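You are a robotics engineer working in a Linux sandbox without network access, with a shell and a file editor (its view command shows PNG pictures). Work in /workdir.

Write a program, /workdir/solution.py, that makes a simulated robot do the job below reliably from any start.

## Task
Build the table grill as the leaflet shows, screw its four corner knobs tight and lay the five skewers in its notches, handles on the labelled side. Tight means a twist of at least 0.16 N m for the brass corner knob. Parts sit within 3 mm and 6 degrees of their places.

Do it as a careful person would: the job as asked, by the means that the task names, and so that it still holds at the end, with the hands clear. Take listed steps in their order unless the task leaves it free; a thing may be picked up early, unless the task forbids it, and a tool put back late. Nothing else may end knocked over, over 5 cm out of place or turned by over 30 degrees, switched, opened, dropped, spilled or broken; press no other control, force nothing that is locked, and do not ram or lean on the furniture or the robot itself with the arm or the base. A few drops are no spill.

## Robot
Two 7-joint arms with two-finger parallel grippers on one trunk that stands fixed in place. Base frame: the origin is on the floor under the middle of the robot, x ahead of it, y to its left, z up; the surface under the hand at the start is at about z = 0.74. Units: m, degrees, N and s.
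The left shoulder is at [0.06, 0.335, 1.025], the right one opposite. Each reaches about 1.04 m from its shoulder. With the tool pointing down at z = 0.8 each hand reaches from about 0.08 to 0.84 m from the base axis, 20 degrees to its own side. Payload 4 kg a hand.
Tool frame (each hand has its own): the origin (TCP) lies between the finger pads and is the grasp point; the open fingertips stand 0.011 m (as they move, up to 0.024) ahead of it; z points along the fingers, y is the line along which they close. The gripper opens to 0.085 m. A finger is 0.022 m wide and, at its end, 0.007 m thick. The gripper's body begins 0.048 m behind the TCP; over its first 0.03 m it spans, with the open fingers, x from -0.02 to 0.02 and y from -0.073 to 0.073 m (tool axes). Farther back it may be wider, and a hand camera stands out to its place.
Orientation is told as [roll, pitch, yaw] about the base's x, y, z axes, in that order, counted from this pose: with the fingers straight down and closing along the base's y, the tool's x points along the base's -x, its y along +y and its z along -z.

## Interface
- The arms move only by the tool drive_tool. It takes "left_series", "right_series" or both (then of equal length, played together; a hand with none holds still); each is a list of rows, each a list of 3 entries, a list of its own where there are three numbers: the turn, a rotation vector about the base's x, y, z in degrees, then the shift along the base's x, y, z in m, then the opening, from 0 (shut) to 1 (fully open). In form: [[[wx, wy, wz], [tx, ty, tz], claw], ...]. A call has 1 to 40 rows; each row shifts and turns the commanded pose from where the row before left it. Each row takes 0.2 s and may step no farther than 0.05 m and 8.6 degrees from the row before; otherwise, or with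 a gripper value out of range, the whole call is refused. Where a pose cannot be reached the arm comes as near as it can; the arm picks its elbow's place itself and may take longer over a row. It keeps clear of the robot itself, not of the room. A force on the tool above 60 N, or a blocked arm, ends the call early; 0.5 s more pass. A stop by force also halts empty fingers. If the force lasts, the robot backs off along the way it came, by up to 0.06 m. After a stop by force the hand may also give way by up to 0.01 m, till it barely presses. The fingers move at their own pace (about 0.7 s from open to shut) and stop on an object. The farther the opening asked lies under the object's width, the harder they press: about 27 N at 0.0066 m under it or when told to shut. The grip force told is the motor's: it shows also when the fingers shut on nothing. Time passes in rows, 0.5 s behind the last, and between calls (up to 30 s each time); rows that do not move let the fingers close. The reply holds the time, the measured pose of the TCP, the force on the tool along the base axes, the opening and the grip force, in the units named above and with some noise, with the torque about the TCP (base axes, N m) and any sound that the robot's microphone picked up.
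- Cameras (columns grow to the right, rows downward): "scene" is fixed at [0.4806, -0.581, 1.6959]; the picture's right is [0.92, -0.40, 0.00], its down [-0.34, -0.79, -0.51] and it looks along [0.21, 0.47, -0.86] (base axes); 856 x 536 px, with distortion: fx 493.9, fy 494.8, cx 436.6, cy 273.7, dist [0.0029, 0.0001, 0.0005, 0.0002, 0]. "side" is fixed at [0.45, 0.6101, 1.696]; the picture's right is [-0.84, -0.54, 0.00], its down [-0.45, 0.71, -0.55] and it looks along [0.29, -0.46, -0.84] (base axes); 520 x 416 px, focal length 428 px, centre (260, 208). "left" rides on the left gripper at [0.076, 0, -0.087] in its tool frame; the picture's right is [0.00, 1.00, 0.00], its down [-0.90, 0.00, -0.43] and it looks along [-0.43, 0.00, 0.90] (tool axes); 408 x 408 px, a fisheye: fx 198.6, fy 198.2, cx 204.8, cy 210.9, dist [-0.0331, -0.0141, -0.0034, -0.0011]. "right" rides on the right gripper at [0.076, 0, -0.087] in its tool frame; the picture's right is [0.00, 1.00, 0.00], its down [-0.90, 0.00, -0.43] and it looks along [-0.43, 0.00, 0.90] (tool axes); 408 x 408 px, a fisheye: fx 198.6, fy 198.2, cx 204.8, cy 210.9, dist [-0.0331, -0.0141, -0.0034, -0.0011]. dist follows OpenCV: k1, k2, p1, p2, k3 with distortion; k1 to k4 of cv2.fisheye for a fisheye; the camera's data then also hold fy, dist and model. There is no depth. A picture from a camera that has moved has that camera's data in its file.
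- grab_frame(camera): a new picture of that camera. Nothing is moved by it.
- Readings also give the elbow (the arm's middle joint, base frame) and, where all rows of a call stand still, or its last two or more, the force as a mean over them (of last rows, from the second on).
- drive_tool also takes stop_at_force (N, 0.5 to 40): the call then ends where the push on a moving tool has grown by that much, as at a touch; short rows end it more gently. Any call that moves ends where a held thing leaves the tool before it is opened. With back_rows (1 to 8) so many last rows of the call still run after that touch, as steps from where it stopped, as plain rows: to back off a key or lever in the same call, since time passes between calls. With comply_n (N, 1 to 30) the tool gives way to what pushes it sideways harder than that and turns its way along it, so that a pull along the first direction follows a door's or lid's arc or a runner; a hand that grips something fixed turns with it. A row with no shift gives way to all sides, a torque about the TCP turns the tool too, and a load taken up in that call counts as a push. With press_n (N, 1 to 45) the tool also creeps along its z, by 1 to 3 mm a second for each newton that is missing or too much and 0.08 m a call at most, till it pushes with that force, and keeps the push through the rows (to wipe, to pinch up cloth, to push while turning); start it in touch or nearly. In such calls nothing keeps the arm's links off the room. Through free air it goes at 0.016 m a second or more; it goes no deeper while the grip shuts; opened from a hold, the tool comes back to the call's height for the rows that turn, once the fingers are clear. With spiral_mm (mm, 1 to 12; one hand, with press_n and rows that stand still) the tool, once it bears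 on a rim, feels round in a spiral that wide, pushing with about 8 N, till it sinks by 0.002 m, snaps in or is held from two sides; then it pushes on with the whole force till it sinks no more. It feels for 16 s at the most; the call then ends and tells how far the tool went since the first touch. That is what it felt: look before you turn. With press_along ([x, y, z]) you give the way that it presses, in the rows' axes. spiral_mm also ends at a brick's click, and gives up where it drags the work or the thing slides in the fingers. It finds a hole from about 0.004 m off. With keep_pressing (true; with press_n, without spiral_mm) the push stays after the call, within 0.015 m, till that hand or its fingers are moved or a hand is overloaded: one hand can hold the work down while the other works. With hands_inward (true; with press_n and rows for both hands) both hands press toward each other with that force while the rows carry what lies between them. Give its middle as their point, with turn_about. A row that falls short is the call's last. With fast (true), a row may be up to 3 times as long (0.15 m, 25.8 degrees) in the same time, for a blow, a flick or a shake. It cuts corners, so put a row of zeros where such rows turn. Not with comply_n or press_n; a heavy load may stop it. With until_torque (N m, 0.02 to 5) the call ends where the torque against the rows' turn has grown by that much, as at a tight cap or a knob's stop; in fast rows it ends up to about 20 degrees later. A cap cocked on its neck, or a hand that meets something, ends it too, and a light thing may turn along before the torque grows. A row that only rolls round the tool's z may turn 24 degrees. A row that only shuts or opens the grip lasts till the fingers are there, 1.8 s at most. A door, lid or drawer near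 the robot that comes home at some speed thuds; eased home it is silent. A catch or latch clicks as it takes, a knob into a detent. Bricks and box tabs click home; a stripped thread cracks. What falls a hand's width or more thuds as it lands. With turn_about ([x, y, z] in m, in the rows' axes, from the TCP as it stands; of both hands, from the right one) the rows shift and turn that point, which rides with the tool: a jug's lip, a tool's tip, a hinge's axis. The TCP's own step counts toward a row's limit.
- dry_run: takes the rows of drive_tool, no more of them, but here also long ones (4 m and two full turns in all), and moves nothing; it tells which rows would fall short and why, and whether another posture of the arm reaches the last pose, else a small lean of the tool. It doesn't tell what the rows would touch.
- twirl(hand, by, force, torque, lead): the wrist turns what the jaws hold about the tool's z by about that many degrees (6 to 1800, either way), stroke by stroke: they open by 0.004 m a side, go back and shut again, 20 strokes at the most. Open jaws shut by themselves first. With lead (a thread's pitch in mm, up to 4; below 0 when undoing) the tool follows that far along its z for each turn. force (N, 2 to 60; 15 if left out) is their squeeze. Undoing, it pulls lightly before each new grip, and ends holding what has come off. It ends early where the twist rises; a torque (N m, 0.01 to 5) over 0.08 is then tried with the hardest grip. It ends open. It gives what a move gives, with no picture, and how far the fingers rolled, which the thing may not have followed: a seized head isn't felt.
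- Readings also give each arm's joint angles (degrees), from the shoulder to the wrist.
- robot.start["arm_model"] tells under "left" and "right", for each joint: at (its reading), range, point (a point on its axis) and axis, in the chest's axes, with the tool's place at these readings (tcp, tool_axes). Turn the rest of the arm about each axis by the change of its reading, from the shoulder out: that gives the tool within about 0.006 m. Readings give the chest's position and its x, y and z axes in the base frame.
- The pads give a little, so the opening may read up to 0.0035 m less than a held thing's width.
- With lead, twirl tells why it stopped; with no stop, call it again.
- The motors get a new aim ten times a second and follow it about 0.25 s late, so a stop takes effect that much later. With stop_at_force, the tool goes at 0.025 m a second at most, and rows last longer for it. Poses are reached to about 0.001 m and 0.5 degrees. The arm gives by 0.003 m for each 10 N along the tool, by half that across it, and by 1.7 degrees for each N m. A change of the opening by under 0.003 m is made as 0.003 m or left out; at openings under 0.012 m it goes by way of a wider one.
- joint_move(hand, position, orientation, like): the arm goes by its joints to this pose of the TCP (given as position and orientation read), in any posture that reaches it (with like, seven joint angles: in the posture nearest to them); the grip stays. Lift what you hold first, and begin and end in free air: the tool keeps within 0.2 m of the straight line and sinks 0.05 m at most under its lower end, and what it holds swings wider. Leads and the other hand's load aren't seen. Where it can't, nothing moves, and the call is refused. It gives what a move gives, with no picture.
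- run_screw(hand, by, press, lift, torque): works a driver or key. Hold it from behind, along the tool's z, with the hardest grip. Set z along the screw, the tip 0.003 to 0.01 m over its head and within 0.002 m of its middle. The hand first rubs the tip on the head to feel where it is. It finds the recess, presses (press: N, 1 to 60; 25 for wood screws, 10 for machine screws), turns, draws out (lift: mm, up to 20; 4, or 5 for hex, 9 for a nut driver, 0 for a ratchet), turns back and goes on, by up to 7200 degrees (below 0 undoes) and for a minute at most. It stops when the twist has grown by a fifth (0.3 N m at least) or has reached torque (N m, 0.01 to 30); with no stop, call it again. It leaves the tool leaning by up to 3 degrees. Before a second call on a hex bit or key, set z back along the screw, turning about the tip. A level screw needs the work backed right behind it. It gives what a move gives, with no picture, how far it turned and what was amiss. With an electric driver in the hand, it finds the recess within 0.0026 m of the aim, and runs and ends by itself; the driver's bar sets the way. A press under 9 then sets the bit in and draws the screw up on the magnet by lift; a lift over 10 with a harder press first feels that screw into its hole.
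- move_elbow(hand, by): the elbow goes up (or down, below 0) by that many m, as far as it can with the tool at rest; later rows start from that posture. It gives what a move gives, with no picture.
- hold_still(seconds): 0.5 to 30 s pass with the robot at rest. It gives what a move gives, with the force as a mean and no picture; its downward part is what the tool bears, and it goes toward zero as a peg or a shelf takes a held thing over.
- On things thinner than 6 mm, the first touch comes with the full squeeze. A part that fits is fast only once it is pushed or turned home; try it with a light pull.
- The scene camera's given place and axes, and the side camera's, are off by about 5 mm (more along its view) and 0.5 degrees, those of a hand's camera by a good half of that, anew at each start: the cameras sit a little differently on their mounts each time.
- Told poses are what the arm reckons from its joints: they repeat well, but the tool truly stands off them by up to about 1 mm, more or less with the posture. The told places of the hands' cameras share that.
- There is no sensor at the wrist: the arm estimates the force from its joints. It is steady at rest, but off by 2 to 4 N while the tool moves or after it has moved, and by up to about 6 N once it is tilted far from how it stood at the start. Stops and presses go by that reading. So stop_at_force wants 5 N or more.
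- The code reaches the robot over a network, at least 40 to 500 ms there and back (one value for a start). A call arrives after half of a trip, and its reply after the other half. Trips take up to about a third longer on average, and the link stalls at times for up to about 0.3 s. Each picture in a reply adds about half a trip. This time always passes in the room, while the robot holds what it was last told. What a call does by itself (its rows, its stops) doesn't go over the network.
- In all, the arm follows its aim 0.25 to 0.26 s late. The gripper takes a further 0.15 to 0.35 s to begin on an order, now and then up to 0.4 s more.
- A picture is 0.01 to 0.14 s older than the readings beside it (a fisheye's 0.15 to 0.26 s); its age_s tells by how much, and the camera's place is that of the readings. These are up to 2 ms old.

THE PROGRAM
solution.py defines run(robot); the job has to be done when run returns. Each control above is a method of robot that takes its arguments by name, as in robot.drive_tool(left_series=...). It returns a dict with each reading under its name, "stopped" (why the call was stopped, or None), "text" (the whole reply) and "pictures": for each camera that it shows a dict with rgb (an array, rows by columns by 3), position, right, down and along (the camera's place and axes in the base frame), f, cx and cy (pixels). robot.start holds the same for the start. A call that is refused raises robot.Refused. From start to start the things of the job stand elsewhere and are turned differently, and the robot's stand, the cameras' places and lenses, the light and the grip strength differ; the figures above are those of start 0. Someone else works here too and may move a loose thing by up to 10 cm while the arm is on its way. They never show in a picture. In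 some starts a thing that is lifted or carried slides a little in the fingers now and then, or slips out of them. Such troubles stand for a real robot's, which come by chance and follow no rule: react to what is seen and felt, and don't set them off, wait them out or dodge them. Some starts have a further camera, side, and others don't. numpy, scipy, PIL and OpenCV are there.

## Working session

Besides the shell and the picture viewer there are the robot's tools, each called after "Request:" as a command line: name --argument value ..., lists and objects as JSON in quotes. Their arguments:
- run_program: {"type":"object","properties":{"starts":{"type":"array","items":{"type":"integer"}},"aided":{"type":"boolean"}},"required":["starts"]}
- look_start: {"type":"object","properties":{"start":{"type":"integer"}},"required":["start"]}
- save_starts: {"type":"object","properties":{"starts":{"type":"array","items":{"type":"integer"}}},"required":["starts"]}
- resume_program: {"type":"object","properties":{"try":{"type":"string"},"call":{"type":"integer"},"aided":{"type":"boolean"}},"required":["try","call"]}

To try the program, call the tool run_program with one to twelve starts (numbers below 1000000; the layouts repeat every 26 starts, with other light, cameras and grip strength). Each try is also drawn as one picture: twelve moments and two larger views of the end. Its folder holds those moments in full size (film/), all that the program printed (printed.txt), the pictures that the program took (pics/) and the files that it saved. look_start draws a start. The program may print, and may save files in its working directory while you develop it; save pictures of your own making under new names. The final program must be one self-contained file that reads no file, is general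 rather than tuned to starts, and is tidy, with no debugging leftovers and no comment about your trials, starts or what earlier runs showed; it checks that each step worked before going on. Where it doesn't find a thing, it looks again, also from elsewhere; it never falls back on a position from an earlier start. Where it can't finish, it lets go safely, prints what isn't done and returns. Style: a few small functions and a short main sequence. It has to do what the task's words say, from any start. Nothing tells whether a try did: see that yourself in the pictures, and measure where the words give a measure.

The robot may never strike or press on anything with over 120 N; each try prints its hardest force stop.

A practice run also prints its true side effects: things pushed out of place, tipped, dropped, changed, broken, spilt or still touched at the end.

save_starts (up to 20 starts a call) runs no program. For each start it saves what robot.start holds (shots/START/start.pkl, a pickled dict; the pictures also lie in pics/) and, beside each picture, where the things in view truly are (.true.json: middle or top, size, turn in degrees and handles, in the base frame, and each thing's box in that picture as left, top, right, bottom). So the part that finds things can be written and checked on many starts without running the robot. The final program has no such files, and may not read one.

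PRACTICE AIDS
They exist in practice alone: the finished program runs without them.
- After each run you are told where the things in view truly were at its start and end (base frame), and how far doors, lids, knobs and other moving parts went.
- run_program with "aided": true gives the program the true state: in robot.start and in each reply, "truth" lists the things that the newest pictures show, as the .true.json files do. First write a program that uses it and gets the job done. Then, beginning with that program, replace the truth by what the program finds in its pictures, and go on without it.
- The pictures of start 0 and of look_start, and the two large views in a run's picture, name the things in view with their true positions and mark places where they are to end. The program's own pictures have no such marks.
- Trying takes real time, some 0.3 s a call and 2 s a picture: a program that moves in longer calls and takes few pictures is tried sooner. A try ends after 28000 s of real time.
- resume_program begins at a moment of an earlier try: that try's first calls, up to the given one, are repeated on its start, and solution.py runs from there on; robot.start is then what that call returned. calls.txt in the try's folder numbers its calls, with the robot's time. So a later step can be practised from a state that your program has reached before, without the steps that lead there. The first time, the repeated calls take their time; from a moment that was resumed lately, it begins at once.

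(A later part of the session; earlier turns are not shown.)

```bash
cd /workdir; cat src/d_arms.py src/e_shop.py
```

```text
# ---------------------------------------------------------------- the arms

UPPER_ARM, FOREARM, WRIST = 0.4208, 0.3143, 0.3094
REACH = 0.728
CLEAR_HEIGHT = TABLE + 0.18


def hand_down(p, facing, lean=0.0, toward=0.0):
    """The fingers down but for a lean toward one compass direction, with the camera on the side of another."""
    return Pose(p, turn(turn(Z, toward) @ -Y, lean) @ turn(Z, facing) @ turn(X, 180))


class Arm:
    def __init__(self, robot, state, name):
        self.robot, self.state, self.name = robot, state, name
        self.side = 1 if name == "left" else -1
        self.shoulder = state["chest position"] + vec(0.06, 0.335 * self.side, 0)
        self.home = hand_down((0.46, 0.51 * self.side, 1.0), 0)
        self.opening = min(self.gap, OPEN)
        self.eye, self.bias, self.white = Pose(), 0 * X, None
        self.load, self.grasp, self.plan = None, None, None
        self.hold = None     # the tool's pose, as the arm reckons it, in the load's frame

    def read(self, key):
        return self.state[f"{self.name}_{key}"]

    @property
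    def pose(self):
        R = Rotation.from_euler("xyz", self.read("orientation"), degrees=True).as_matrix()
        return Pose(self.read("position") + self.bias, R @ turn(Y, 180))

    @property
    def gap(self):
        return float(self.read("finger_gap"))

    @property
    def balls(self):
        """The hand with what it holds, in the tool frame."""
        balls = hand_balls(round(self.gap, 3))
        if self.load is None:
            return balls
        hull = self.load.kind.hull
        return np.vstack([balls, np.c_[self.hold.inv() @ hull[:, :3], hull[:, 3]]])

    @property
    def body(self):
        """Balls that fill the hand and the arm where they are now."""
        balls, pose, elbow = hand_balls(round(self.gap, 3)), self.pose, self.read("elbow")
        links = np.vstack([np.linspace(pose.back(WRIST).p, elbow, 7), np.linspace(elbow, self.shoulder, 8)])
        return np.vstack([np.c_[pose @ balls[:, :3], balls[:, 3]], np.c_[links, np.full(15, 0.065)]])

    def posture(self, poses):
        """For tool poses, with the elbow up and a little out: the reach to the wrist, and in degrees the wrist's bend,
        the forearm's roll, the hand's whole twist against the elbow's hinge and the upper arm's stoop."""
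        way = poses.back(WRIST).p - self.shoulder
        reach, way = norm(way), unit(way)
        hinge, length = unit(np.cross(Z + 0.2 * self.side * Y, way)), np.clip(reach, 0.2, 0.734)[..., None]
        ahead = (UPPER_ARM ** 2 - FOREARM ** 2 + length ** 2) / (2 * length)
        forearm = unit((length - ahead) * way - np.sqrt(UPPER_ARM ** 2 - ahead ** 2) * np.cross(way, hinge))
        roll = np.degrees(np.arctan2(dot(hinge, poses.z), dot(np.cross(hinge, forearm), poses.z)))
        hinge = hinge - (forearm + poses.z) * (dot(hinge, poses.z) / (1 + dot(forearm, poses.z)))[..., None]
        twist = np.degrees(np.arctan2(-dot(hinge, poses.x), -dot(hinge, poses.y)))
        return reach, angle(forearm, poses.z), roll, twist, angle(way, Z) - np.degrees(np.arccos(ahead[..., 0] / UPPER_ARM))

    def cramp(self, poses):
        """By how many degrees tool poses take the wrist or the shoulder too near to where they stop or flip over."""
        _, bend, _, _, stoop = self.posture(poses)
        return np.max([bend - 106, 20 - bend, 8 - stoop], axis=0)

    def strain(self, poses):
        """How awkward tool poses are for this arm; endless where it can't take them."""
        (reach, _, roll, twist, _), cramp = self.posture(poses), self.cramp(poses)
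        wrist, spin = poses.back(WRIST).p, np.abs(twist) + 0.6 * np.abs(roll)
        able = (reach < REACH) & (reach > 0.33) & (cramp < 0) & (spin < 155)
        able &= (wrist[..., 0] > 0.25) & (wrist[..., 1] * self.side > -0.26) & (wrist[..., 2] > TABLE + 0.1)
        cost = 2 * np.exp((reach - REACH) / 0.012) + 1.5 * np.exp(cramp / 8) + 1.5 * np.exp((spin - 155) / 15)
        return np.where(able, cost + np.clip((np.abs(roll) - 75) / 8, 0, 3), np.inf)

    def eased(self, pose):
        """A pose drawn in toward the shoulder as far as it takes to make it an easy one."""
        pulls = np.linspace(0, 0.2, 21)
        poses = pose + pulls[:, None] * unit((self.shoulder - pose.back(WRIST).p) * (1, 1, 0))
        return poses[(self.strain(poses) + 30 * pulls).argmin()]

    def between(self, start, end, t, twist):
        """Poses on the way from one with that twist: the wrist goes straight, and the hand turns the way it is free to."""
        tilt = unit(np.cross(start.z, end.z)) * angle(start.z, end.z)
        roll = rotvec((turn(tilt) @ start.R).T @ end.R)[2]
        roll += 360 * np.round((self.posture(end)[3] - twist - roll) / 360)
        R = turn(tilt, t) @ start.R @ turn(Z, t * roll)
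        return Pose(start.back(WRIST).p + t[:, None] * (end.back(WRIST).p - start.back(WRIST).p), R).back(-WRIST)

    def path(self, targets, step=0.048, spin=8.4):
        joints = self.read("joint angles")
        chain, twist, t = [self.pose[None]], self.side * (joints[4] + joints[6]), np.linspace(0, 1, 81)
        for target in targets:
            poses = self.between(chain[-1][-1], target, t, twist)
            steps, reach = poses[:-1].twist_to(poses[1:]), self.posture(poses)[0]
            elbow = np.sqrt(np.maximum(UPPER_ARM + FOREARM - reach, 0)) / 0.06
            need = np.max([norm(steps[:, :3]) * MM / step, norm(steps[:, 3:]) / spin, np.abs(np.diff(elbow))], axis=0)
            gone = np.cumsum(np.r_[0, need + 1e-6])
            ticks = np.interp(np.linspace(0, gone[-1], int(gone[-1]) + 2), gone, t)
            chain.append(self.between(chain[-1][-1], target, ticks[1:], twist))
            twist = self.posture(target)[3]
        return Pose.join(chain)

    def rows(self, path, rest=0):
        claw = min(self.opening / OPEN, 1.0)
        steps = [[rotvec(b.R @ a.R.T).tolist(), (b.p - a.p).tolist(), claw] for a, b in zip(path[:-1], path[1:])]
        return steps + [[[0, 0, 0], [0, 0, 0], claw]] * rest

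    def call(self, control, **arguments):
        try:
            reply = getattr(self.robot, control)(**arguments)
        except self.robot.Refused as refusal:
            raise Trouble(f"{control} was refused: {refusal}")
        self.state.update(reply)
        if reply.get('heard'): note(1, 'heard', reply['heard'], control)  #dev
        return reply

    def drive(self, rows, **options):
        """Tells whether a touch or a twist, if one was asked for, ended the rows early."""
        for i in range(0, len(rows), 40):
            reply = self.call("drive_tool", **{f"{self.name}_series": rows[i:i + 40]}, **options)
            stopped = reply["stopped"]
            if self.load is not None and self.opening == 0 and ("left the tool" in str(stopped) or self.gap < 0.4 * self.grasp.width):
                self.load.pose = self.pose @ self.hold.inv()
                thing, self.load = self.load, None
                raise Slip(thing)
            if "force" in str(stopped) and not options:
                raise Trouble(f"the {self.name} hand struck something: {stopped}")
            if "out of reach" in reply["text"] or (stopped and not options):
                note(0, 'stuck', self.name, stopped, self.read('position'), self.read('orientation'), self.read('joint angles'), self.read('force'), reply['text'][:500].replace('\n', ' '))  #dev
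                raise Stuck(f"the {self.name} arm stopped short: {stopped or 'out of reach'}")
            if stopped:
                return True
        return False

    def move(self, *targets, step=0.048, spin=8.4, rest=0, **options):
        return self.drive(self.rows(self.path(targets, step, spin), rest), **options)

    def settle(self, target):
        """Comes to rest at a pose close by, taking out what the arm falls short of it."""
        for _ in range(3):
            self.move(target, step=0.01, spin=3, rest=1)
            if norm(self.pose.twist_to(target) * (1, 1, 1, 2, 2, 2)) < 0.4:
                return

    def open_to(self, opening):
        self.opening = opening
        self.drive(self.rows(self.pose[None], 1))

    def raised(self, pose, height=CLEAR_HEIGHT):
        balls = self.balls
        return self.eased(pose + Z * max(height - ((pose @ balls[:, :3])[:, 2] - balls[:, 3]).min(), 0))

    def detours(self, target):
        """Lists of poses by way of which a target may be reached: the plain ones, then some drawn by lot."""
        start, random = self.pose, np.random.default_rng(0)
        up, down, direct = self.raised(start), self.raised(target), self.path([target], 0.02, 2)
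        middle = direct[len(direct) // 2]
        hub = Pose((min(middle.p[0], 0.55), *middle.p[1:]), turn(np.cross(middle.z, -Z), 50) @ middle.R)
        yield from ([], [up], [down], [up, down], [up, self.raised(hub, CLEAR_HEIGHT + 0.05), down])
        for i in range(24):
            out, into = (end.back(random.choice((0, 0.05))) + random.uniform(0, 0.12) * Z for end in (start, target))
            height = CLEAR_HEIGHT + random.uniform(0, 0.08)
            high = (out, hub + random.normal(0, 0.06, 3), into) if i % 2 else (out, into)
            yield [out, *(self.raised(pose, height) for pose in high), into]

    def route(self, target, solids):
        """The first way to a pose that keeps well clear of these solids and of the joints' ends, else the clearest."""
        ways = []
        for vias in self.detours(target):
            poses = self.path(vias + [target], 0.02, 8)
            reach, cramp = self.posture(poses)[0], self.cramp(poses)
            gaps, gone = solids.clearance(poses, self.balls), np.cumsum(norm(np.diff(poses.p, axis=0, prepend=poses.p[:1])))
            wanted = np.minimum(np.minimum(gaps[0] + 0.15 * gone, gaps[-1] + 0.15 * (gone[-1] - gone)), 0.03)
            if gaps.min() > min(0.004, gaps[0] - 0.001, gaps[-1] - 0.001) and reach.max() < max(reach[0], reach[-1], REACH) + 0.002:
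                ways.append(((gaps - wanted).min() - 0.02 * (cramp.max() > max(cramp[0], 0) + 6), vias))
                if ways[-1][0] > -0.003 - 0.001 * len(ways):
                    break
        if not ways:
            raise NoWay(f"no clear way for the {self.name} arm")
        vias = max(ways, key=lambda way: way[0])[1]
        note(2, 'travel', self.name, len(ways), len(vias), '%.3f' % max(w[0] for w in ways))  #dev
        return [via for via in vias for _ in range(2)] + [target]

    def travel(self, target, solids):
        """Goes to a pose; where the arm sticks it tries more slowly, and at last from a fresh posture."""
        for attempt, pace in enumerate((1, 0.5, 0.6)):
            joints, roll = self.read("joint angles"), self.posture(self.pose)[2]
            try:
                if attempt == 2 or joints[1] < -15 or (joints[5] < -15 and abs(roll) < 90):
                    self.unwind(solids)
                self.move(*self.route(target, solids), step=0.048 * pace, spin=8.4 * pace, rest=1)
                return self.lift_elbow()
            except Stuck:
                if attempt == 2 or norm(self.read("force")) > 15:
                    raise

    def reckon(self, joints):
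        """The tool's poses for rows of joint angles."""
        model, pose = self.state["arm_model"][self.name], Pose(self.state["chest position"], np.transpose(self.state["chest axes"]))
        for point, axis, changes in zip(model["point"], model["axis"], (joints - model["at"]).T):
            pose = pose @ spun(axis, changes, point)
        return pose @ Pose(model["tcp"], np.transpose(model["tool_axes"]))

    def unwind(self, solids):
        """Goes up and then by its joints to an easy posture, in short stages and in the order that keeps clearest."""
        with contextlib.suppress(Trouble):
            self.move(*self.route(self.raised(self.pose, CLEAR_HEIGHT + 0.05), solids), rest=1)
        start, easy = vec(*self.read("joint angles")), vec(-15, 25, 0, 80, 0, 70, 0)
        halfways = start + (easy - start) * np.repeat(grid(*[(0.5, 0, 1)] * 3), (1, 3, 3), axis=1)
        ways = [np.vstack([np.linspace(start, halfway, 16), np.linspace(halfway, easy, 16)]) for halfway in halfways]
        way = max(ways, key=lambda way: solids.clearance(self.reckon(way), self.balls).clip(-1, 0.05).sum())
        note(0, 'unwind', self.name, start, way[16], solids.clearance(self.reckon(way), self.balls).min())  #dev
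        for joints, pose in zip(way[3::4], self.reckon(way[3::4])):
            orientation = Rotation.from_matrix(pose.R @ turn(Y, 180)).as_euler("xyz", degrees=True)
            self.call("joint_move", hand=self.name, position=pose.p.tolist(), orientation=orientation.tolist(), like=joints.tolist())

    def lift_elbow(self):
        way = unit(self.pose.back(WRIST).p - self.shoulder)
        if angle(np.cross(way, self.read("elbow") - self.shoulder), np.cross(way, Z + 0.2 * self.side * Y)) > 50:
            note(1, 'elbow', self.name, self.read("elbow"))  #dev
            self.call("move_elbow", hand=self.name, by=0.25)


# ---------------------------------------------------------------- keeping track of the table

def all_vantages():
    """Tool poses from which the camera sees the origin, the directions it then looks in, and what each costs."""
    rows = grid((0.18, 0.23, 0.29), range(0, 360, 30), (35, 52, 70), range(0, 360, 30), range(4))
    distance, bearing, dip, spin, aim = rows.T
    sight = turn(Z, bearing) @ turn(Y, 90 + dip)
    offsets = turn([(-14, 0, 0), (-14, 28, 0), (-14, -28, 0), (-35, 0, 0)])[aim.astype(int)]
    tools = Pose(-distance[:, None] * sight[..., 2], sight @ turn(Z, spin) @ offsets) @ MOUNT.inv()
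    return tools, sight[..., 2], 8 * distance + 0.25 * (aim > 0) + (angle(tools.z, -Z) / 65) ** 4


VANTAGES, SIGHTS, VANTAGE_COSTS = all_vantages()
# Camera places and facings for the left hand; the right one mirrors them.
SURVEYS = (((0.56, 0.52, 30), (0.80, 0.46, 10), (0.78, 0.20, -15), (0.54, 0.16, -30), (0.52, 0.36, -100)),
           ((0.50, 0.62, -40), (0.72, 0.60, -90), (0.82, 0.32, 70), (0.68, 0.30, 120), (0.62, 0.02, 60), (0.50, 0.22, 20)))
PAN_VIEWS = ((-125, 25, -90), (-70, 35, -80), (-20, 25, -20), (20, 40, 30), (65, 22, 10))


class Shop:
    """The robot and what it knows of the things on the table."""

    def __init__(self, robot):
        state = dict(robot.start)
        self.arms = [Arm(robot, state, name) for name in ("left", "right")]
        self.things, self.pan, self.bench = [], None, None
        self.pan_home, self.pan_goal = None, None
        self.seats = {kind: kind.seats for kind in PARTS}
        self.lost = []       # where things were last seen that are to be looked for
        self.misses = []     # tool poses at which the fingers failed to get hold of something
        self.former_tries = collections.Counter()
        self.turned, self.tight = collections.Counter(), set()     # by the knobs' seats
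        self.oriented = self.started = self.checked = False
        self.random = np.random.default_rng(1)

    def other(self, arm):
        return self.arms[arm is self.arms[0]]

    def besides(self, *things):
        return [thing for thing in self.things if thing not in things]

    @property
    def grill(self):
        return [thing for thing in self.things if thing is self.pan or thing.seat is not None]

    def loose(self, kind):
        return [thing for thing in self.things if thing.kind is kind and thing.seat is None]

    def occupant(self, seat):
        return next((thing for thing in self.things if thing.seat is seat), None)

    def forget(self, thing):
        """Notes that a thing has to be looked for."""
        if thing is self.pan:
            self.oriented = False
        elif thing in self.things:
            self.things.remove(thing)
            self.lost.append(thing.middle)
            self.former_tries[thing.kind] = thing.tries

    def obstacles(self, arm):
        return Solids.join([solids_of(self.besides(arm.load)), Solids.of_balls(self.other(arm).body + (0, 0, 0, 0.02))])

    def go(self, arm, target):
        arm.travel(target, self.obstacles(arm))

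    def park(self, arm):
        if norm(arm.pose.p - arm.home.p) > 0.02:
            self.go(arm, arm.home)

    def look(self, arm):
        picture = arm.call("grab_frame", camera=arm.name)["pictures"][arm.name]
        keep_picture(self, arm, picture)  #dev
        return View(picture, arm, self.other(arm).body)

    def look_from(self, arm, tool):
        self.go(arm, arm.eased(tool))
        return self.look(arm)

    def go_to_see(self, arm, points, taste, subject=None):
        """Takes the camera to the best free place to see these points from; taste is a cost for each line of sight."""
        tools, now = VANTAGES + points.mean(0), arm.pose
        cost = VANTAGE_COSTS + arm.strain(tools) + taste + norm(tools.p - now.p) + angle(tools.z, now.z) / 150
        cost += np.abs(arm.posture(tools)[3] - arm.posture(now)[3]) / 200 + 0.2 * self.random.random(len(cost))
        cost += 4 * (angle((tools @ MOUNT).inv() @ points, Z) > 52).mean(1)
        obstacles, fingers, options = self.obstacles(arm), Solids.of_balls(finger_balls(arm.opening)), []
        screens = Solids.join([solids_of(self.besides(subject)), Solids.of_balls(self.other(arm).body)])
        for i in np.argsort(cost)[:800]:
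            if not np.isfinite(cost[i]) or sum(option[0] < cost[i] for option in options) >= 3:
                break
            if obstacles.gaps(tools[i], arm.balls).min(initial=1) > 0.03:
                hidden = screens.hide(points, (tools[i] @ MOUNT).p) | fingers.hide(tools[i].inv() @ points, MOUNT.p)
                options.append((cost[i] + 4 * hidden.mean(), i))
        for _, i in sorted(options)[:4]:
            with contextlib.suppress(NoWay):
                return self.go(arm, tools[i])
        raise Trouble(f"no place for the {arm.name} camera")

    def views_of(self, arm, points, count=2, subject=None):
        """Pictures of some points from directions that differ well."""
        views = []
        for _ in range(count):
            taste = sum(3 * np.exp(-(angle(SIGHTS, points.mean(0) - view.camera.p) / 45) ** 2) for view in views)
            self.go_to_see(arm, points, taste, subject)
            views.append(self.look(arm))
        return views

    def survey(self, stations):
        views = []
        for arm in self.arms:
            self.park(self.other(arm))
            arm.opening = 0
            for x, y, facing in stations:
                tool = hand_down(0 * X, arm.side * facing, 25, arm.side * np.clip(facing, -40, 40))
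                views.append(self.look_from(arm, tool + (vec(x, arm.side * y, 1.06) - (tool @ MOUNT).p)))
            if arm.white is None:
                arm.white = table_colour([view for view in views if view.arm is arm])
        return views

    def pan_views(self, arm):
        self.park(self.other(arm))
        views = []
        for facing, lean, toward in PAN_VIEWS:
            tool = hand_down(0 * X, arm.side * facing, lean, arm.side * toward)
            tool += self.pan.pose.p + 0.05 * Z - tool @ MOUNT @ vec(0, -0.035, 0.248)
            views.append(self.look_from(arm, tool + Z * max(TABLE + 0.175 - tool.p[2], 0)))
        return views

    def find_pan(self):
        """Finds the pan, and by it the cameras' seats on their mounts; gives the views that it has taken."""
        views = []
        for stations in SURVEYS:
            views += self.survey(stations)
            if found := discover(PAN, views, [], level_grid(Pose(TABLE * Z), (0.45, 1), (-0.4, 0.4)), 1):
                break
        else:
            raise Trouble("the pan is not to be seen")
        if self.pan is None:
            self.things, self.pan = found, found[0]
        self.place_pan(found[0].pose)
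        poses, others = {}, solids_of(self.besides(self.pan))
        for arm in self.arms[::-1]:
            views += self.pan_views(arm)
            poses[arm] = calibrate(arm, self.pan.pose, [view for view in views if view.arm is arm], others)
        self.place_pan(levelled(Pose(*(np.mean([getattr(p, part) for p in poses.values()], axis=0) for part in "pR"))))
        for arm, pose in poses.items():
            arm.bias = arm.bias + self.pan.pose.p - pose.p
        return views

    def find_grill(self):
        """Finds the pan again after it has been moved, by the colours of the parts that are in it."""
        views, others, pose = self.survey(SURVEYS[0]), self.besides(*self.grill), self.pan.pose
        parts = [(Evidence(thing.kind, views, others), thing.seat) for thing in self.grill if thing.kind in (GRATE, LONG_WALL, END_WALL)]
        for step, count in ((16, 8), (6, 3), (2, 3)):
            shifts = step * np.arange(-count, count + 1)
            poses = pose.nudged(grid(shifts, shifts, [0], [0], [0], step * np.linspace(-2, 2, 7)))
            pose = poses[sum(evidence.scores(poses @ seat) for evidence, seat in parts).argmax()]
        self.place_pan(pose)
        self.register(self.look_around(pose.p, 3))
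        return views

    def get_bearings(self):
        views = self.find_grill() if len(self.grill) > 1 else self.find_pan()
        if self.bench is None:
            self.pan_home = self.pan_goal = self.pan.pose
            self.read_label(views)
            self.find_furniture(views)
        self.find_parts(views)
        if any(self.missing(kind) for kind in PARTS):
            self.find_parts(views + self.survey(SURVEYS[1]))
        self.oriented = True

    def read_label(self, views):
        """Turns the skewers' seats round if the pan's near side does not bear the label."""
        contrasts = label_contrasts(self.pan.pose, views) or label_contrasts(self.pan.pose, self.look_around(self.pan.pose.p, 4))
        note(0, 'label', np.round(contrasts, 1))  #dev
        if max(contrasts, default=2) < 1.2:
            self.seats[SKEWER] = [spun(Z, 180) @ seat for seat in SKEWER.seats[::-1]]

    def find_furniture(self, views):
        seeds = Pose(self.pan.pose.p + grid(np.arange(-0.12, 0.13, 0.012), np.arange(-0.12, 0.13, 0.012), [0]))
        self.bench = Thing(BENCH, Evidence(BENCH, views, self.things).climb(seeds))
        places = self.bench.pose @ grid(np.arange(0.13, 0.3, 0.015), np.arange(-0.2, 0.21, 0.015), [0])
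        seeds = Pose.join([Pose(places, turn(Z, yaw)) @ LEAFLET.upright for yaw in (-8, 0, 8)])
        leaflet = Evidence(LEAFLET, views, self.things).focus(places.mean(0) + 0.1 * Z, 8).climb(seeds)
        self.things += [self.bench, Thing(LEAFLET, leaflet)]

    def missing(self, kind):
        return len(kind.seats) - sum(thing.kind is kind for thing in self.things)

    def find_parts(self, views, places=None):
        for kind in PARTS:
            if self.missing(kind):
                homes = [self.bench.pose @ home for home in kind.homes if places is None]
                homes += [self.pan.pose @ seat for seat in self.seats[kind] if self.occupant(seat) is None and self.started]
                area = level_grid(self.bench.pose, (-0.24, 0.4), (-0.61, 0.61)) if places is None else places
                found = discover(kind, views, self.things, area, self.missing(kind), homes, self.former_tries[kind] > 0)
                for thing in found:
                    thing.tries = self.former_tries[kind]
                    self.things.append(thing)
                    judge(self, thing, 'found')  #dev

    def look_around(self, point, count):
        arm, centre = self.arms[int(point[1] < 0)], vec(*point[:2], TABLE)
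        self.park(self.other(arm))
        arm.opening = 0
        return self.views_of(arm, centre + grid((-0.04, 0.04), (-0.04, 0.04), [0.05]), count)

    def search_around(self, point):
        """Looks for missing parts near a point, then all over the table, then round the grill, then from elsewhere."""
        views = self.look_around(point, 3)
        self.find_parts(views, level_grid(Pose((*point[:2], TABLE)), (-0.15, 0.15), (-0.15, 0.15), 0.004))
        corners = self.pan.pose @ grid((-0.09, 0.09), (-0.13, 0.13), [0])
        for more in (lambda: self.survey(SURVEYS[0]), lambda: [view for at in corners for view in self.look_around(at, 2)],
                     lambda: self.survey(SURVEYS[1])):
            if any(self.missing(kind) for kind in PARTS):
                views += more()
                self.find_parts(views)

    def refine(self, thing, views, scale=0.5):
        """Fits a thing to fresh views, the last of which too has to bear it out."""
        kind, others = thing.kind, self.besides(thing)
        evidence = Evidence(kind, views, others)
        seats = [(pose, -0.03) for pose in (self.pan.pose @ seat for seat in self.seats[kind]) if norm(pose.p - thing.pose.p) < 0.012]
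        pose = evidence.sharpened(thing.pose, thing.tries > 1, scale, seats)
        merit, latest = evidence.merit(pose), Evidence(kind, views[-1:], others).merit(pose, 0.4)
        if min(merit - 0.05, latest + 0.2 * len(seats)) < LIKELY:
            note(0, 'gone', thing.kind.name, '%.2f %.2f' % (merit, latest), (thing.pose @ kind.spot * 1000).round())  #dev
            raise Gone(thing)
        afloat = evidence.solids.distances(pose @ kind.edges[:, 0]).min()
        thing.pose = kind.like(pose, thing.pose) + -afloat * (0 < afloat < 0.006) * Z
        judge(self, thing, 'refined %.2f %.2f' % (merit, latest))  #dev

    def inspect(self, arm, thing):
        self.park(self.other(arm))
        return self.views_of(arm, thing.pose @ thing.kind.landmarks, 2, thing)

    def place_pan(self, pose):
        step = pose @ self.pan.pose.inv()
        for thing in self.grill:
            thing.pose = step @ thing.pose

    def grill_share(self, pose, views):
        """How well the pictures bear out the edges of the pan and of the walls in it, with the pan at a pose."""
        step, frame = pose @ self.pan.pose.inv(), [thing for thing in self.grill if thing.kind in (PAN, LONG_WALL, END_WALL)]
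        return np.mean([edge_share(thing.kind, step @ thing.pose, views, solids_of(self.besides(thing)).at(step)) for thing in frame])

    def register(self, views):
        """Follows the pan, and sets each view right by where it shows the pan; once the walls hide much of it, they help."""
        walls = [(thing, solids_of(self.besides(thing))) for thing in self.grill if thing.kind in (LONG_WALL, END_WALL)]
        fit = functools.partial(fit_edges, PAN, solids=solids_of(self.besides(self.pan)), fitted=walls if len(walls) == 4 else ())
        near, far = (levelled(fit(self.pan.pose, views, spread=vec(mm, mm, 0.1, 0.02, 0.02, 0.4 * mm))) for mm in (1.5, 7))
        pushed = norm(far.p - near.p) > 0.002 and self.grill_share(far, views) > self.grill_share(near, views) + 0.08
        self.place_pan(far if pushed else near)
        for view in views:
            seen = fit(self.pan.pose, [view], spread=vec(0.4, 0.4, 0.4, 0.05, 0.05, 0.1), wobble=0 * WOBBLE)
            view.correction = self.pan.pose @ seen.inv()
        share = self.grill_share(self.pan.pose, views)
        judge(self, self.pan, 'pan %.2f%s' % (share, ' pushed' * int(pushed)), 2)  #dev
        if share < (0.4 if len(self.grill) < 4 else 0.2):
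            raise Gone(self.pan)

    def see_load(self, arm, views, scale=1.0):
        """Finds how the part sits between the fingers, which leave it free only to slide along their pads."""
        thing, kind, hold, tool = arm.load, arm.load.kind, arm.grasp.hold, views[0].correction @ arm.pose
        evidence = Evidence(kind, views, [other for other in self.besides(thing) if other.kind.colour == kind.colour])
        evidence.solids = solids_of(self.besides(thing))
        pose = evidence.refit(tool @ hold.inv(), scale * kind.slide, tool_frame(hold.p, -Z, hold.y), 0.2 * WOBBLE)
        slid = hold.twist_to(pose.inv() @ tool)
        thing.pose, arm.hold = pose, pose.inv() @ arm.pose
        arm.grasp = arm.grasp._replace(hold=hold.nudged(slid * IN_PADS))
        note(1, 'slid', slid, '%.2f' % evidence.merit(pose))  #dev
        judge(self, thing, 'held')  #dev
```

```bash
cd /workdir; cat src/f_plan.py
```

```text
# ---------------------------------------------------------------- planning

Plan = collections.namedtuple("Plan", "cost thing arm grasp start end final")
EASY = 7         # the effort up to which no other way is looked for
HOPELESS = 30    # the effort that stands for not yet knowing how to go on


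def efforts(arm, kind, pose, solids, picking, allowed=True, lift=0.03):
    """For each grasp, the least effort of taking a part from a pose or bringing it there, and the like pose that has it."""
    poses = pose @ kind.same
    tools = poses[:, None] @ (kind.picks if picking else kind.holds)
    cost = np.where(allowed, np.maximum(arm.strain(tools), arm.strain(tools + lift * Z)), np.inf)
    for i, g in np.argwhere(np.isfinite(cost)):
        grasp = kind.grasps[g]
        gaps = solids.gaps(tools[i, g], hand_balls(grasp.opening if picking else grasp.width + RELEASE))
        cost[i, g] += 4 * np.exp(-gaps / 0.003).sum() + grasp.cost / 2 if gaps.min(initial=1) > 0 else np.inf
    return cost.min(0), poses[cost.argmin(0)]


def fewest(costs, count=12):
    return np.isfinite(costs) & (costs <= np.sort(costs)[:count].max())


def free_rests(shop, thing):
    """Poses in which a thing could be put down, clear of the others and well clear of where the pan is or will be."""
    kind = thing.kind
    clutter = Solids.join([solids_of(shop.besides(shop.bench, thing)), shop.bench.solids[1:]])
    pans = Solids.join([PAN.solids.at(pose) for pose in (shop.pan.pose, shop.pan_home, shop.pan_goal)])
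    for _ in range(10000):
        pose = shop.bench.pose @ kind.rest(shop.random)
        if clutter.gaps(pose, kind.hull).min(initial=1) > 0.015 and pans.gaps(pose, kind.hull).min(initial=1) > 0.06:
            yield pose


class Moves:
    """The ways of getting a thing to a goal; the more often it has failed, the more the choice is left to chance."""

    def __init__(self, shop, thing, goal):
        self.shop, self.thing, self.solids = shop, thing, solids_of(shop.besides(thing))
        kind, self.take = thing.kind, {}
        self.bring = {arm: efforts(arm, kind, goal, self.solids, False, kind.firm, kind.hover) for arm in shop.arms}
        for arm in shop.arms:
            cost, poses = efforts(arm, kind, thing.pose, self.solids, True)
            tools = poses @ kind.picks
            cost += sum(4 * (norm(tools.p - miss.p) < 0.008) * (angle(tools.z, miss.z) < 14) for miss in shop.misses)
            self.take[arm] = cost + np.clip(thing.tries - 1, 0, 4) * shop.random.random(len(cost)), poses
        self.ease = min(cost.min() for cost, _ in self.take.values())
        self.direct = min((self.plan(arm, self.bring[arm], True) for arm in shop.arms), key=lambda plan: plan.cost)

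    def plan(self, arm, bringing, final, extra=0):
        total = self.take[arm][0] + bringing[0] + extra
        g = total.argmin()
        return Plan(total[g], self.thing, arm, self.thing.kind.grasps[g], self.take[arm][1][g], bringing[1][g], final)

    def by_rest(self, best):
        """The best plan that puts it down where it is easier to take on from, if that is better than a given one."""
        shop, kind = self.shop, self.thing.kind
        enough = 40 + 120 // len(kind.same)
        for count, rest in enumerate(free_rests(shop, self.thing) if np.isfinite(self.ease) else ()):
            if count > enough * (1 if best.cost < HOPELESS else 6):
                break
            onward = min((efforts(arm, kind, rest, self.solids, True, fewest(cost, 24))[0] + cost).min() for arm, (cost, _) in self.bring.items())
            onward = 2 + min(onward, HOPELESS + angle(rest.z, Z) / 10)
            for arm in shop.arms if onward + self.ease < best.cost else ():
                bringing = efforts(arm, kind, rest, self.solids, False, fewest(self.take[arm][0], 24))
                best = min(best, self.plan(arm, bringing, False, onward), key=lambda plan: plan.cost)
        return best


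def plan_move(shop, things, goal, aside=False):
    """The easiest move of one of these things to a goal, or else aside to where it can be taken there from."""
    moves = min((Moves(shop, thing, goal) for thing in things), key=lambda moves: min(
        moves.direct.cost, EASY + 3 + moves.ease) + moves.thing.tries + 8 * norm(moves.thing.middle - shop.pan.pose.p))
    best = moves.direct._replace(cost=np.inf) if aside else moves.direct
    if best.cost > EASY:
        best = moves.by_rest(best)
    if not np.isfinite(best.cost):
        moves.thing.tries += 1
        raise OutOfReach(moves.thing)
    note(0, 'plan', best.thing.kind.name, best.arm.name, '%.1f' % best.cost, best.final, (best.thing.middle * 1000).round(), 'lean %.0f slant %.0f' % (angle(best.grasp.hold.z, -Z), angle(best.grasp.pick.z, best.grasp.hold.z)), '' if best.final else (best.end.p * 1000).round())  #dev
    return best


def solids_with_pan_at(shop, pose, *left_out):
    grill = solids_of(shop.grill).at(pose @ shop.pan.pose.inv())
    return Solids.join([grill, solids_of(shop.besides(*shop.grill, *left_out))])


def least_effort(shop, thing, solids, allowed=True):
    """Of taking a thing."""
    return min(efforts(arm, thing.kind, thing.pose, solids, True, allowed)[0].min() for arm in shop.arms)


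def plan_room(shop, thing):
    """The effort of taking a thing, and where the pan is for that; it may give way while its posts are free."""
    options = [(least_effort(shop, thing, solids_of(shop.besides(thing))), shop.pan.pose)]
    for size, way in itertools.product((0.015, 0.03), (X, -X, Y, -Y)) if options[0][0] > 2 * EASY and len(shop.grill) < 6 else ():
        pose = shop.pan.pose + size * way
        if not blockers(shop, pose):
            options.append((EASY + least_effort(shop, thing, solids_with_pan_at(shop, pose, thing)), pose))
    return min(options, key=lambda option: option[0])


def shut_in(shop, kind):
    """The parts whose turn comes after this kind's and that can be taken now, but hardly once the grill has grown."""
    for index in range(max(PARTS.index(kind) + 1, PARTS.index(END_WALL)), len(PARTS)):
        built = [Thing(PAN, shop.pan_home)] + [Thing(k, shop.pan_home @ seat) for k in PARTS[:index + 1] for seat in shop.seats[k]]
        for thing in shop.loose(PARTS[index]):
            if thing.tries < 3 and solids_of(built).gaps(thing.pose, thing.kind.hull).min(initial=1) < 0.1:
                left = [other for other in shop.besides(thing, *shop.grill) if other.kind not in PARTS[:index]]
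                then = least_effort(shop, thing, solids_of(left + built), thing.kind.firm)
                note(2, 'shut in?', thing.kind.name, '%.1f' % then)  #dev
                if then > EASY and then > plan_room(shop, thing)[0] + 2:
                    yield thing


def crowding(shop, things):
    """The loose parts close by these things, if none of these can be taken as it is."""
    if all(np.isinf(least_effort(shop, thing, solids_of(shop.besides(thing)))) for thing in things):
        for other in shop.besides(*things, *shop.grill):
            if other.kind in PARTS and other.tries < 3 and solids_of(things).gaps(other.pose, other.kind.hull).min(initial=1) < 0.04:
                yield other


def blockers(shop, goal):
    """The things that the pan would meet if it were slid to a goal."""
    start = shop.pan.pose
    way, low = start.nudged(np.c_[np.linspace(0, 1, 6)] * start.twist_to(goal)), PAN.hull[PAN.hull[:, 2] < 0.08]
    return [thing for thing in shop.besides(*shop.grill) if thing.solids.bar(way, low, 0.006)]


def plan_slide(shop, kind, seat):
    """Where the pan has to be for a seat to be within easy reach; for the smaller parts, that is where it stood."""
    if kind not in (GRATE, LONG_WALL):
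        return shop.pan_home if kind is END_WALL and len(shop.grill) < 6 else shop.pan.pose

    def effort(twist):
        goal = shop.pan.pose.nudged(twist)
        in_the_way = blockers(shop, goal) if any(twist) else []
        if any(thing.kind not in PARTS or thing.kind is LONG_WALL for thing in in_the_way):
            return np.inf
        solids = solids_with_pan_at(shop, goal, *in_the_way, *shop.loose(kind))
        least = min(efforts(arm, kind, goal @ seat, solids, False, kind.firm, kind.hover)[0].min() for arm in shop.arms)
        return least + norm(twist[:3]) / 40 + abs(twist[5]) / 12 + 3 * len(in_the_way)

    twists = sorted(grid((0, -15, -30, -60, -90), [0], [0], [0], [0], range(-20, 21, 5)), key=norm)
    best = twists[0] if effort(twists[0]) < 5 else min(twists, key=effort)
    if any(best): note(0, 'slide', best, effort(best))  #dev
    return shop.pan.pose.nudged(best)
```

```bash
cd /workdir; cat src/g_skills.py
```

```text
# ---------------------------------------------------------------- handling the parts

def lift_clear(shop, arm):
    """Lifts the load until it is free, and draws it out sideways from under whatever overhangs it."""
    solids, heights = solids_of(shop.besides(arm.load)), np.arange(0.004, 0.12, 0.004)[:, None] * Z
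    poses = arm.pose + heights
    free = (solids.clearance(poses, arm.balls[-len(arm.load.kind.hull):]) > 0.002) & np.isfinite(arm.strain(poses))
    low = poses[free.argmax()]
    for out in low + np.vstack([0 * X] + [size * turn(Z, range(0, 360, 30)) @ X for size in (0.015, 0.03, 0.06, 0.1, 0.15)]):
        way = Pose.join([Pose(np.linspace(low.p, out.p, 10), low.R), out + heights[::2]])
        if np.isfinite(arm.strain(way[:14])).all() and not solids.bar(way, arm.balls, 0.006):
            break
    else:
        out = low
    if norm(out.p - low.p) > 0: note(0, 'drawn out', (out.p - low.p) * 1000)  #dev
    arm.move(low, out, out + Z * max(0.03 + arm.pose.p[2] - low.p[2], 0.004), step=0.005)


def pick(shop, plan, views):
    arm, thing, grasp = plan.arm, plan.thing, plan.grasp
    shop.park(shop.other(arm))
    thing.pose, arm.opening = plan.start, grasp.opening
    shop.go(arm, (thing.pose @ grasp.pick).back(0.055))
    shop.refine(thing, views + [shop.look(arm)], 0.2)
    tool = thing.pose @ grasp.pick
    if np.abs((plan.start @ grasp.pick).twist_to(tool)).max() > 16:
        raise Trouble(f"the {thing.kind.name} lies otherwise than it seemed")
    arm.settle(tool.back(0.035))
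    arm.move(tool, step=0.005, stop_at_force=6)
    short = tool.twist_to(arm.pose)
    shop.misses.append(tool)
    if norm(short[:3]) > 4:
        raise Trouble(f"the fingers met something on the way to the {thing.kind.name}")
    arm.open_to(0)
    note(1, 'gap', arm.gap, 'short', short)  #dev
    if not max(0.4 * grasp.width, grasp.width - 0.005) < arm.gap < max(grasp.width + 0.004, grasp.opening - 0.012):
        raise Gone(thing)
    shop.misses.pop()
    arm.load, arm.hold = thing, grasp.hold.nudged(short * IN_PADS)
    arm.grasp, arm.plan = grasp._replace(hold=arm.hold), plan


def let_go(arm):
    arm.load.pose = arm.pose @ arm.hold.inv()
    arm.load = None
    arm.open_to(arm.grasp.width + RELEASE)
    arm.move(arm.pose.back(0.04), step=0.015)


def lower(arm, pose, force=6):
    """Lowers the load to a pose or until it bears on something; tells how far above the pose it is then."""
    tool = pose @ arm.hold
    arm.move(tool + -0.0015 * Z, step=0.005, stop_at_force=force)
    return arm.pose.p[2] - tool.p[2]


def put_down(shop, arm, pose):
    shop.go(arm, pose @ arm.hold + 0.025 * Z)
    lower(arm, pose)
    let_go(arm)


def shake_down(arm, start, end, size):
    """Lowers the load a little while it sways and twists by up to so many millimetres, to find a narrow gap."""
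    reach = norm(arm.load.kind.corners[:, :2]).max() / MM
    t = np.linspace(0, 1, 25)
    sway = size * np.minimum(1, 6 * (1 - t))[:, None] * np.c_[0.7 * sin(720 * t), sin(1440 * t), 0 * t, 0 * t, 0 * t, 0 * t]
    sway[:, 5] = np.degrees(size * sin(1080 * t) / reach) * 0.7
    path = Pose(start.p + t[:, None] * (end.p - start.p), start.R).nudged(sway) @ arm.hold
    arm.drive(arm.rows(Pose.join([arm.pose, path]), 1))


class Fitting:
    """Brings a held part into its seat, guided by the cameras."""

    def __init__(self, shop, arm, seat):
        self.shop, self.arm, self.kind, self.cameras = shop, arm, arm.load.kind, [arm]
        self.seat = self.kind.like(seat, shop.pan.pose.inv() @ arm.plan.end)

    def above(self, height, aside=0 * X):
        return self.shop.pan.pose @ (self.seat + height * Z + aside)

    def arrive(self, aside=0 * X):
        shop, arm = self.shop, self.arm
        pose = self.above(self.kind.hover, aside)
        shop.go(arm, pose @ arm.hold)
        if self.kind.watched:
            watcher, arm.load.pose = shop.other(arm), pose
            watcher.opening = 0
            points = np.vstack([self.above(h * self.kind.hover) @ self.kind.landmarks for h in (1, 0.7)])
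            shop.go_to_see(watcher, points, 4 * (1 - np.abs(SIGHTS @ arm.pose.y)), arm.load)
            self.cameras.append(watcher)

    def observe(self, scale):
        self.arm.load.pose = self.arm.pose @ self.arm.hold.inv()
        views = [self.shop.look(camera) for camera in self.cameras]
        self.shop.register(views)
        self.shop.see_load(self.arm, views, scale)
        return self.arm.load.pose

    def line_up(self, height, within, aside=0 * X, scale=0.4):
        self.arm.settle(self.above(height, aside) @ self.arm.hold)
        for _ in range(3):
            pose = self.observe(scale)
            target = self.above(height, aside)
            off = norm(pose @ self.kind.corners - target @ self.kind.corners).max()
            note(1, 'line up', height, target.twist_to(pose))  #dev
            self.arm.settle(target @ self.arm.hold)
            if off < within:
                return

    def grate(self):
        inward = -0.012 * np.sign(self.seat.p[1]) * Y
        self.arrive(inward)
        for size in (0, 1.0, 1.8):
            self.line_up(self.kind.hover, 0.002, inward, 1)
            self.arm.settle(self.above(0.009) @ self.arm.hold)
            if size:
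                shake_down(self.arm, self.above(0.007), self.above(0.003), size)
            if lower(self.arm, self.above(0)) < 0.002:
                return True
        return False

    def wall(self):
        self.arrive()
        self.line_up(self.kind.hover, 0.003, scale=1)
        for size in (0.4, 0.9, 1.5, 2.5):
            self.line_up(0.075, 0.0016)
            shake_down(self.arm, self.above(0.0715), self.above(0.066), size)
            pose = self.observe(0.4)
            feet = (self.above(0).inv() @ pose @ (self.kind.corners[:8] * (1, 1, 0)))[:, 2]
            note(1, 'feet', feet[[0, -1]] * 1000, self.above(0.066).twist_to(pose), self.arm.read('force'))  #dev
            if feet.max() < 0.0685:
                self.arm.move(self.above(0.06) @ self.arm.hold, step=0.002)
                return any(lower(self.arm, self.above(0), 8) < play for play in (0.003, 0.003, 0.008))
        return False

    def knob(self):
        """One that bears too high is on the stud's rim, or has slid in the fingers; feeling round settles that."""
        arm = self.arm
        self.arrive()
        self.line_up(self.kind.hover, 0.002)
        if lower(arm, self.above(0)) > 0.0025:
            note(1, 'knob high', (arm.pose.p - (self.above(0) @ arm.hold).p) * 1000)  #dev
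            arm.drive(arm.rows(arm.pose[None], 2), press_n=10, spiral_mm=3, press_along=[0, 0, -1])
        *aside, height = arm.pose.p - (self.above(0) @ arm.hold).p
        note(1, 'knob off', vec(*aside, height) * 1000, str(arm.state['stopped'])[30:60])  #dev
        return height > -0.004 and ("sank" in str(arm.state["stopped"]) or (np.hypot(*aside) < 0.0025 and height < 0.004))

    def skewer(self):
        self.arrive()
        self.line_up(self.kind.hover, 0.004, scale=1)
        self.line_up(0.02, 0.002)
        lower(self.arm, self.above(0.002))
        return True


FITTINGS = {GRATE: Fitting.grate, LONG_WALL: Fitting.wall, END_WALL: Fitting.wall, KNOB: Fitting.knob, SKEWER: Fitting.skewer}


def seated(shop, thing, seat):
    """Tells whether a thing, as last seen, is in a seat, and notes it."""
    twists = (shop.pan.pose @ seat).twist_to(thing.pose @ thing.kind.same)
    misfit = np.abs(twists / thing.kind.tolerance).max(1).min()
    if misfit < 10: note(0, 'misfit', thing.kind.name, '%.2f' % misfit)  #dev
    thing.seat = seat if misfit < 1 else None
    if misfit < 1:
        thing.pose = shop.pan.pose @ seat
    return misfit < 1


def fit(shop, arm, seat):
    """Puts the part in the hand into its seat, lets go and looks whether it is in."""
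    thing, shop.turned[seat] = arm.load, 0
    if not FITTINGS[thing.kind](Fitting(shop, arm, seat)):
        raise Trouble(f"the {thing.kind.name} did not go in")
    let_go(arm)
    views = [shop.look(shop.other(arm))] if thing.kind.watched else []
    views += shop.inspect(arm, thing)
    shop.register(views)
    shop.refine(thing, views, 0.3)
    seated(shop, thing, seat)


def carry(shop, things, seat, aside=False):
    """Moves one of these things into a seat, or else aside; one that turns out to be in the seat is left there."""
    plan = plan_move(shop, things, shop.pan.pose @ seat, aside)
    thing, plan.arm.opening = plan.thing, 0
    thing.tries += 1
    views = shop.inspect(plan.arm, thing)
    if norm(thing.pose.p - shop.pan.pose @ seat.p) < 0.02:
        shop.register(views)
    shop.refine(thing, views)
    if not seated(shop, thing, seat):
        if thing.kind is KNOB and thing.pose.p[2] > TABLE + 0.1:    # on a stud, so the pan must have moved
            raise Gone(shop.pan)
        plan = plan_move(shop, [thing], shop.pan.pose @ seat, aside)
        pick(shop, plan, views)
        lift_clear(shop, plan.arm)
        if plan.final:
            return fit(shop, plan.arm, seat)
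        put_down(shop, plan.arm, plan.end)
        thing.tries -= 2 - aside


def set_aside(shop, thing):
    room = plan_room(shop, thing)[1]
    if room is not shop.pan.pose:
        slide_pan(shop, room)
    carry(shop, [thing], min(shop.seats[thing.kind], key=lambda seat: norm(shop.pan.pose @ seat.p - thing.pose.p)), True)


def slide_pan(shop, goal):
    """Slides the pan over the table with a hand on each of its near posts."""
    grips = {arm: hand_down((-0.0618, 0.127 * arm.side, 0.108), -90 * arm.side) for arm in shop.arms}
    shop.park(shop.arms[1])
    for arm, grip in grips.items():
        arm.opening = 0.04
        shop.go(arm, shop.pan.pose @ grip + 0.06 * Z)
    shop.register([shop.look(arm) for arm in shop.arms])
    for arm, grip in grips.items():
        if arm.move(shop.pan.pose @ grip, step=0.005, stop_at_force=8):
            raise Trouble("the fingers met something on the way to a post")
    for arm in shop.arms:
        arm.open_to(0)
    way = shop.pan.pose.nudged(np.linspace(0, 1, 30)[:, None] * shop.pan.pose.twist_to(goal))
    arm.call("drive_tool", **{f"{arm.name}_series": arm.rows(way @ grip, 1) for arm, grip in grips.items()})
    left, right = (arm.pose @ grip.inv() for arm, grip in grips.items())
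    shop.place_pan(levelled(left.nudged(left.twist_to(right) / 2)))
    for arm in shop.arms:
        arm.open_to(0.04)
        arm.move(arm.pose.back(0.06), step=0.015, rest=1)
    shop.register([shop.look(arm) for arm in shop.arms])


def plan_strokes(shop, knob):
    """The arm, the tool's pose on a knob's head, and how far it can roll to each side of that pose."""
    solids, options = solids_of(shop.besides(knob)), []
    lean, toward, flip = grid(range(0, 25, 2), range(0, 360, 10), (0, 180)).T
    tools = hand_down(knob.pose @ (0.013 * Z), toward + flip, lean, toward).back(tip_reach(0.024) - 0.006)
    for arm, half in itertools.product(shop.arms, (120, 84, 60, 48, 36)):
        rolls = spun(Z, np.linspace(-half, half, 9))
        cost = arm.strain(tools[:, None] @ rolls).max(1) + lean * sin(min(half, 90)) / 3 + 120 / half
        cost += min(knob.tries, 3) * shop.random.random(len(cost))
        options += [(cost[i], arm, tools[i], half, rolls) for i in np.argsort(cost)[:10] if np.isfinite(cost[i])]
    for _, arm, tool, half, rolls in sorted(options, key=lambda option: option[0]):
        if solids.clearance(tool @ rolls + -THREAD * Z, hand_balls(KNOB_PLAY)).min() > 0:
            return arm, tool, half
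    raise Trouble("no way to turn the knob")


def run_down(arm, tool, half, strokes):
    """Turns a knob by some strokes, each begun by rolling back with open fingers."""
    def roll(degrees, opening):
        return [[(0 * X).tolist(), [0, 0, 0], opening / OPEN]] + [[(degrees * tool.z).tolist(), [0, 0, 0], opening / OPEN]] * (half // 12)

    arm.settle(tool @ spun(Z, half))
    arm.opening = 0
    arm.drive((roll(-24, KNOB_PLAY) + roll(24, 0)) * strokes, fast=True)
    note(1, 'strokes', '%.4f' % arm.gap, np.round(arm.read('ft_torque'), 2).tolist(), arm.read('force'), knob_truth(arm))  #dev
    gripped = 0.02 < arm.gap < 0.029
    arm.open_to(KNOB_PLAY)
    return gripped


def take_off(shop, knob):
    """Lifts a knob off its stud, unless it has taken the thread."""
    plan = plan_move(shop, [knob], knob.pose)
    pick(shop, plan, [])
    if plan.arm.move(plan.arm.pose + 0.02 * Z, step=0.005, stop_at_force=8):
        return let_go(plan.arm)
    knob.seat = None


def tighten(shop, seat):
    """Screws a knob down its stud by the whole length of the thread, then turns on until the twist is felt."""
    knob, full = shop.occupant(seat), 360 * THREAD / PITCH
    arm, top, half = plan_strokes(shop, knob)
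    gain = 2 * half - 0.6 * angle(top.z, -Z)     # the knob lags behind leaning fingers
    note(0, 'tighten', arm.name, half, '%.0f' % angle(top.z, -Z))  #dev
    knob.tries += 1
    shop.park(shop.other(arm))
    arm.opening = KNOB_PLAY
    shop.go(arm, top @ spun(Z, half) + 0.03 * Z)
    if arm.move(top @ spun(Z, half), step=0.005, stop_at_force=6) and arm.pose.p[2] > top.p[2] + 0.004:
        raise Gone(knob)
    while (left := full + 40 - shop.turned[seat]) > 0:
        strokes = int(np.ceil(min(left, 330) / gain))
        if not run_down(arm, top + -THREAD * shop.turned[seat] / full * Z, half, strokes):
            raise Gone(knob)
        shop.turned[seat] += gain * strokes
    arm.move(top @ spun(Z, -min(half, 45)) + -THREAD * Z, rest=1)
    replies = (arm.call("twirl", hand=arm.name, by=300, force=20, torque=TIGHT, lead=PITCH / MM) for _ in range(3))
    tight = any("rose" in str(reply["stopped"]) for reply in replies)
    note(0, 'twirl', shop.turned[seat], arm.state['stopped'], arm.state.get('fingers rolled'), knob_truth(arm))  #dev
    arm.open_to(KNOB_PLAY)
    arm.move(arm.pose + 0.04 * Z, step=0.015)
    if not tight:
        take_off(shop, knob)
        raise Trouble("the knob did not get tight")
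    shop.tight.add(seat)


def install(shop, kind, seat):
    """Makes the next move toward having a part in this seat."""
    shop.started = True
    for arm in shop.arms:
        if arm.load is not None:
            return fit(shop, arm, seat) if arm.plan.final else put_back(shop, arm)
    loose = shop.loose(kind)
    in_seat = [thing for thing in loose if norm(thing.middle - shop.pan.pose @ seat @ kind.spot) < kind.hover + 0.01]
    if not loose:
        return shop.search_around(shop.pan.pose.p)
    if not in_seat:
        shop.pan_goal = plan_slide(shop, kind, seat)
        slide = norm(shop.pan.pose.twist_to(shop.pan_goal) * (1, 1, 1, 2, 2, 2)) > 9
        for thing in itertools.chain(crowding(shop, loose), shut_in(shop, kind), blockers(shop, shop.pan_goal) if slide else ()):
            return set_aside(shop, thing)
        if slide:
            return slide_pan(shop, shop.pan_goal)
    carry(shop, in_seat or loose, seat)


def last_look(shop):
    """Makes sure that the knobs are down and that the skewers still lie in their notches."""
    shop.checked = True
    for arm in shop.arms:
        things = [thing for thing in shop.grill if thing.kind in (KNOB, SKEWER) and thing.seat.p[1] * arm.side >= 0]
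        shop.park(shop.other(arm))
        arm.opening = 0
        views = shop.views_of(arm, np.vstack([thing.pose @ thing.kind.landmarks[::4] for thing in things]), 3)
        shop.register(views)
        for thing in things:
            seat = thing.seat
            thing.pose += -THREAD * Z * (thing.kind is KNOB)
            shop.refine(thing, views, 0.3)
            if thing.pose.p[2] > (shop.pan.pose @ seat).p[2] - THREAD / 2:
                shop.tight.discard(seat)
            seated(shop, thing, seat)


def put_back(shop, arm):
    """Puts the load down on the table, if it can be put there as it is held."""
    thing = arm.load
    held, rests = np.array([grasp is arm.plan.grasp for grasp in thing.kind.grasps]), itertools.islice(free_rests(shop, thing), 60)
    options = [efforts(arm, thing.kind, rest, solids_of(shop.besides(thing)), False, held) for rest in rests]
    cost, poses = min(options, key=lambda option: option[0].min())
    if np.isfinite(cost.min()):
        put_down(shop, arm, poses[held.argmax()])


def recover(shop):
    """After a trouble: gets the hands clear and empty, and looks for what has gone astray."""
    for arm in shop.arms:
        if arm.load is not None:
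            lift_clear(shop, arm)
            put_back(shop, arm)
        elif shop.obstacles(arm).gaps(arm.pose, arm.balls).min(initial=1) < 0.02 or arm.gap > 0.001 and arm.opening == 0:
            arm.open_to(min(max(arm.opening, arm.gap + RELEASE * (arm.gap > 0.001)), OPEN))
            arm.move(arm.pose.back(0.04), step=0.015)
    while shop.lost:
        shop.search_around(shop.lost.pop())


def undone(shop):
    """The steps that are left, by name and in their order."""
    steps = {} if shop.oriented else {"finding the parts": shop.get_bearings}
    for kind in PARTS:
        for number, seat in enumerate(shop.seats[kind], 1):
            if shop.occupant(seat) is None:
                steps[f"fitting {kind.name} {number}"] = functools.partial(install, shop, kind, seat)
            if kind is KNOB and seat not in shop.tight:
                steps[f"tightening knob {number}"] = functools.partial(tighten, shop, seat)
    if not shop.checked:
        steps["the last look"] = functools.partial(last_look, shop)
    return steps


def withdraw(shop):
    """Puts back what is still held and takes the hands away."""
    for arm in shop.arms:
        with contextlib.suppress(Trouble):
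            if arm.load is not None:
                put_down(shop, arm, arm.plan.start)
            shop.park(arm)


def run(robot):
    shop, tries, troubled = Shop(robot), collections.Counter(), False
    start_notes(shop)  #dev
    while steps := undone(shop):
        name = next(iter(steps))
        tries[name] += 1
        if tries[name] > 24:
            break
        try:
            recover(shop) if troubled else steps[name]()
            troubled = False
        except (Trouble, ValueError, LookupError) as trouble:
            if not isinstance(trouble, Trouble): note(0, __import__('traceback').format_exc())  #dev
            print(f"While {name}: {trouble}.")
            troubled = True
            if isinstance(trouble, Gone):
                shop.forget(trouble.args[0])
    withdraw(shop)
    print(f"Not done: {', '.join(steps)}." if steps else "The grill is built, its knobs are tight and the skewers lie in it.")
```

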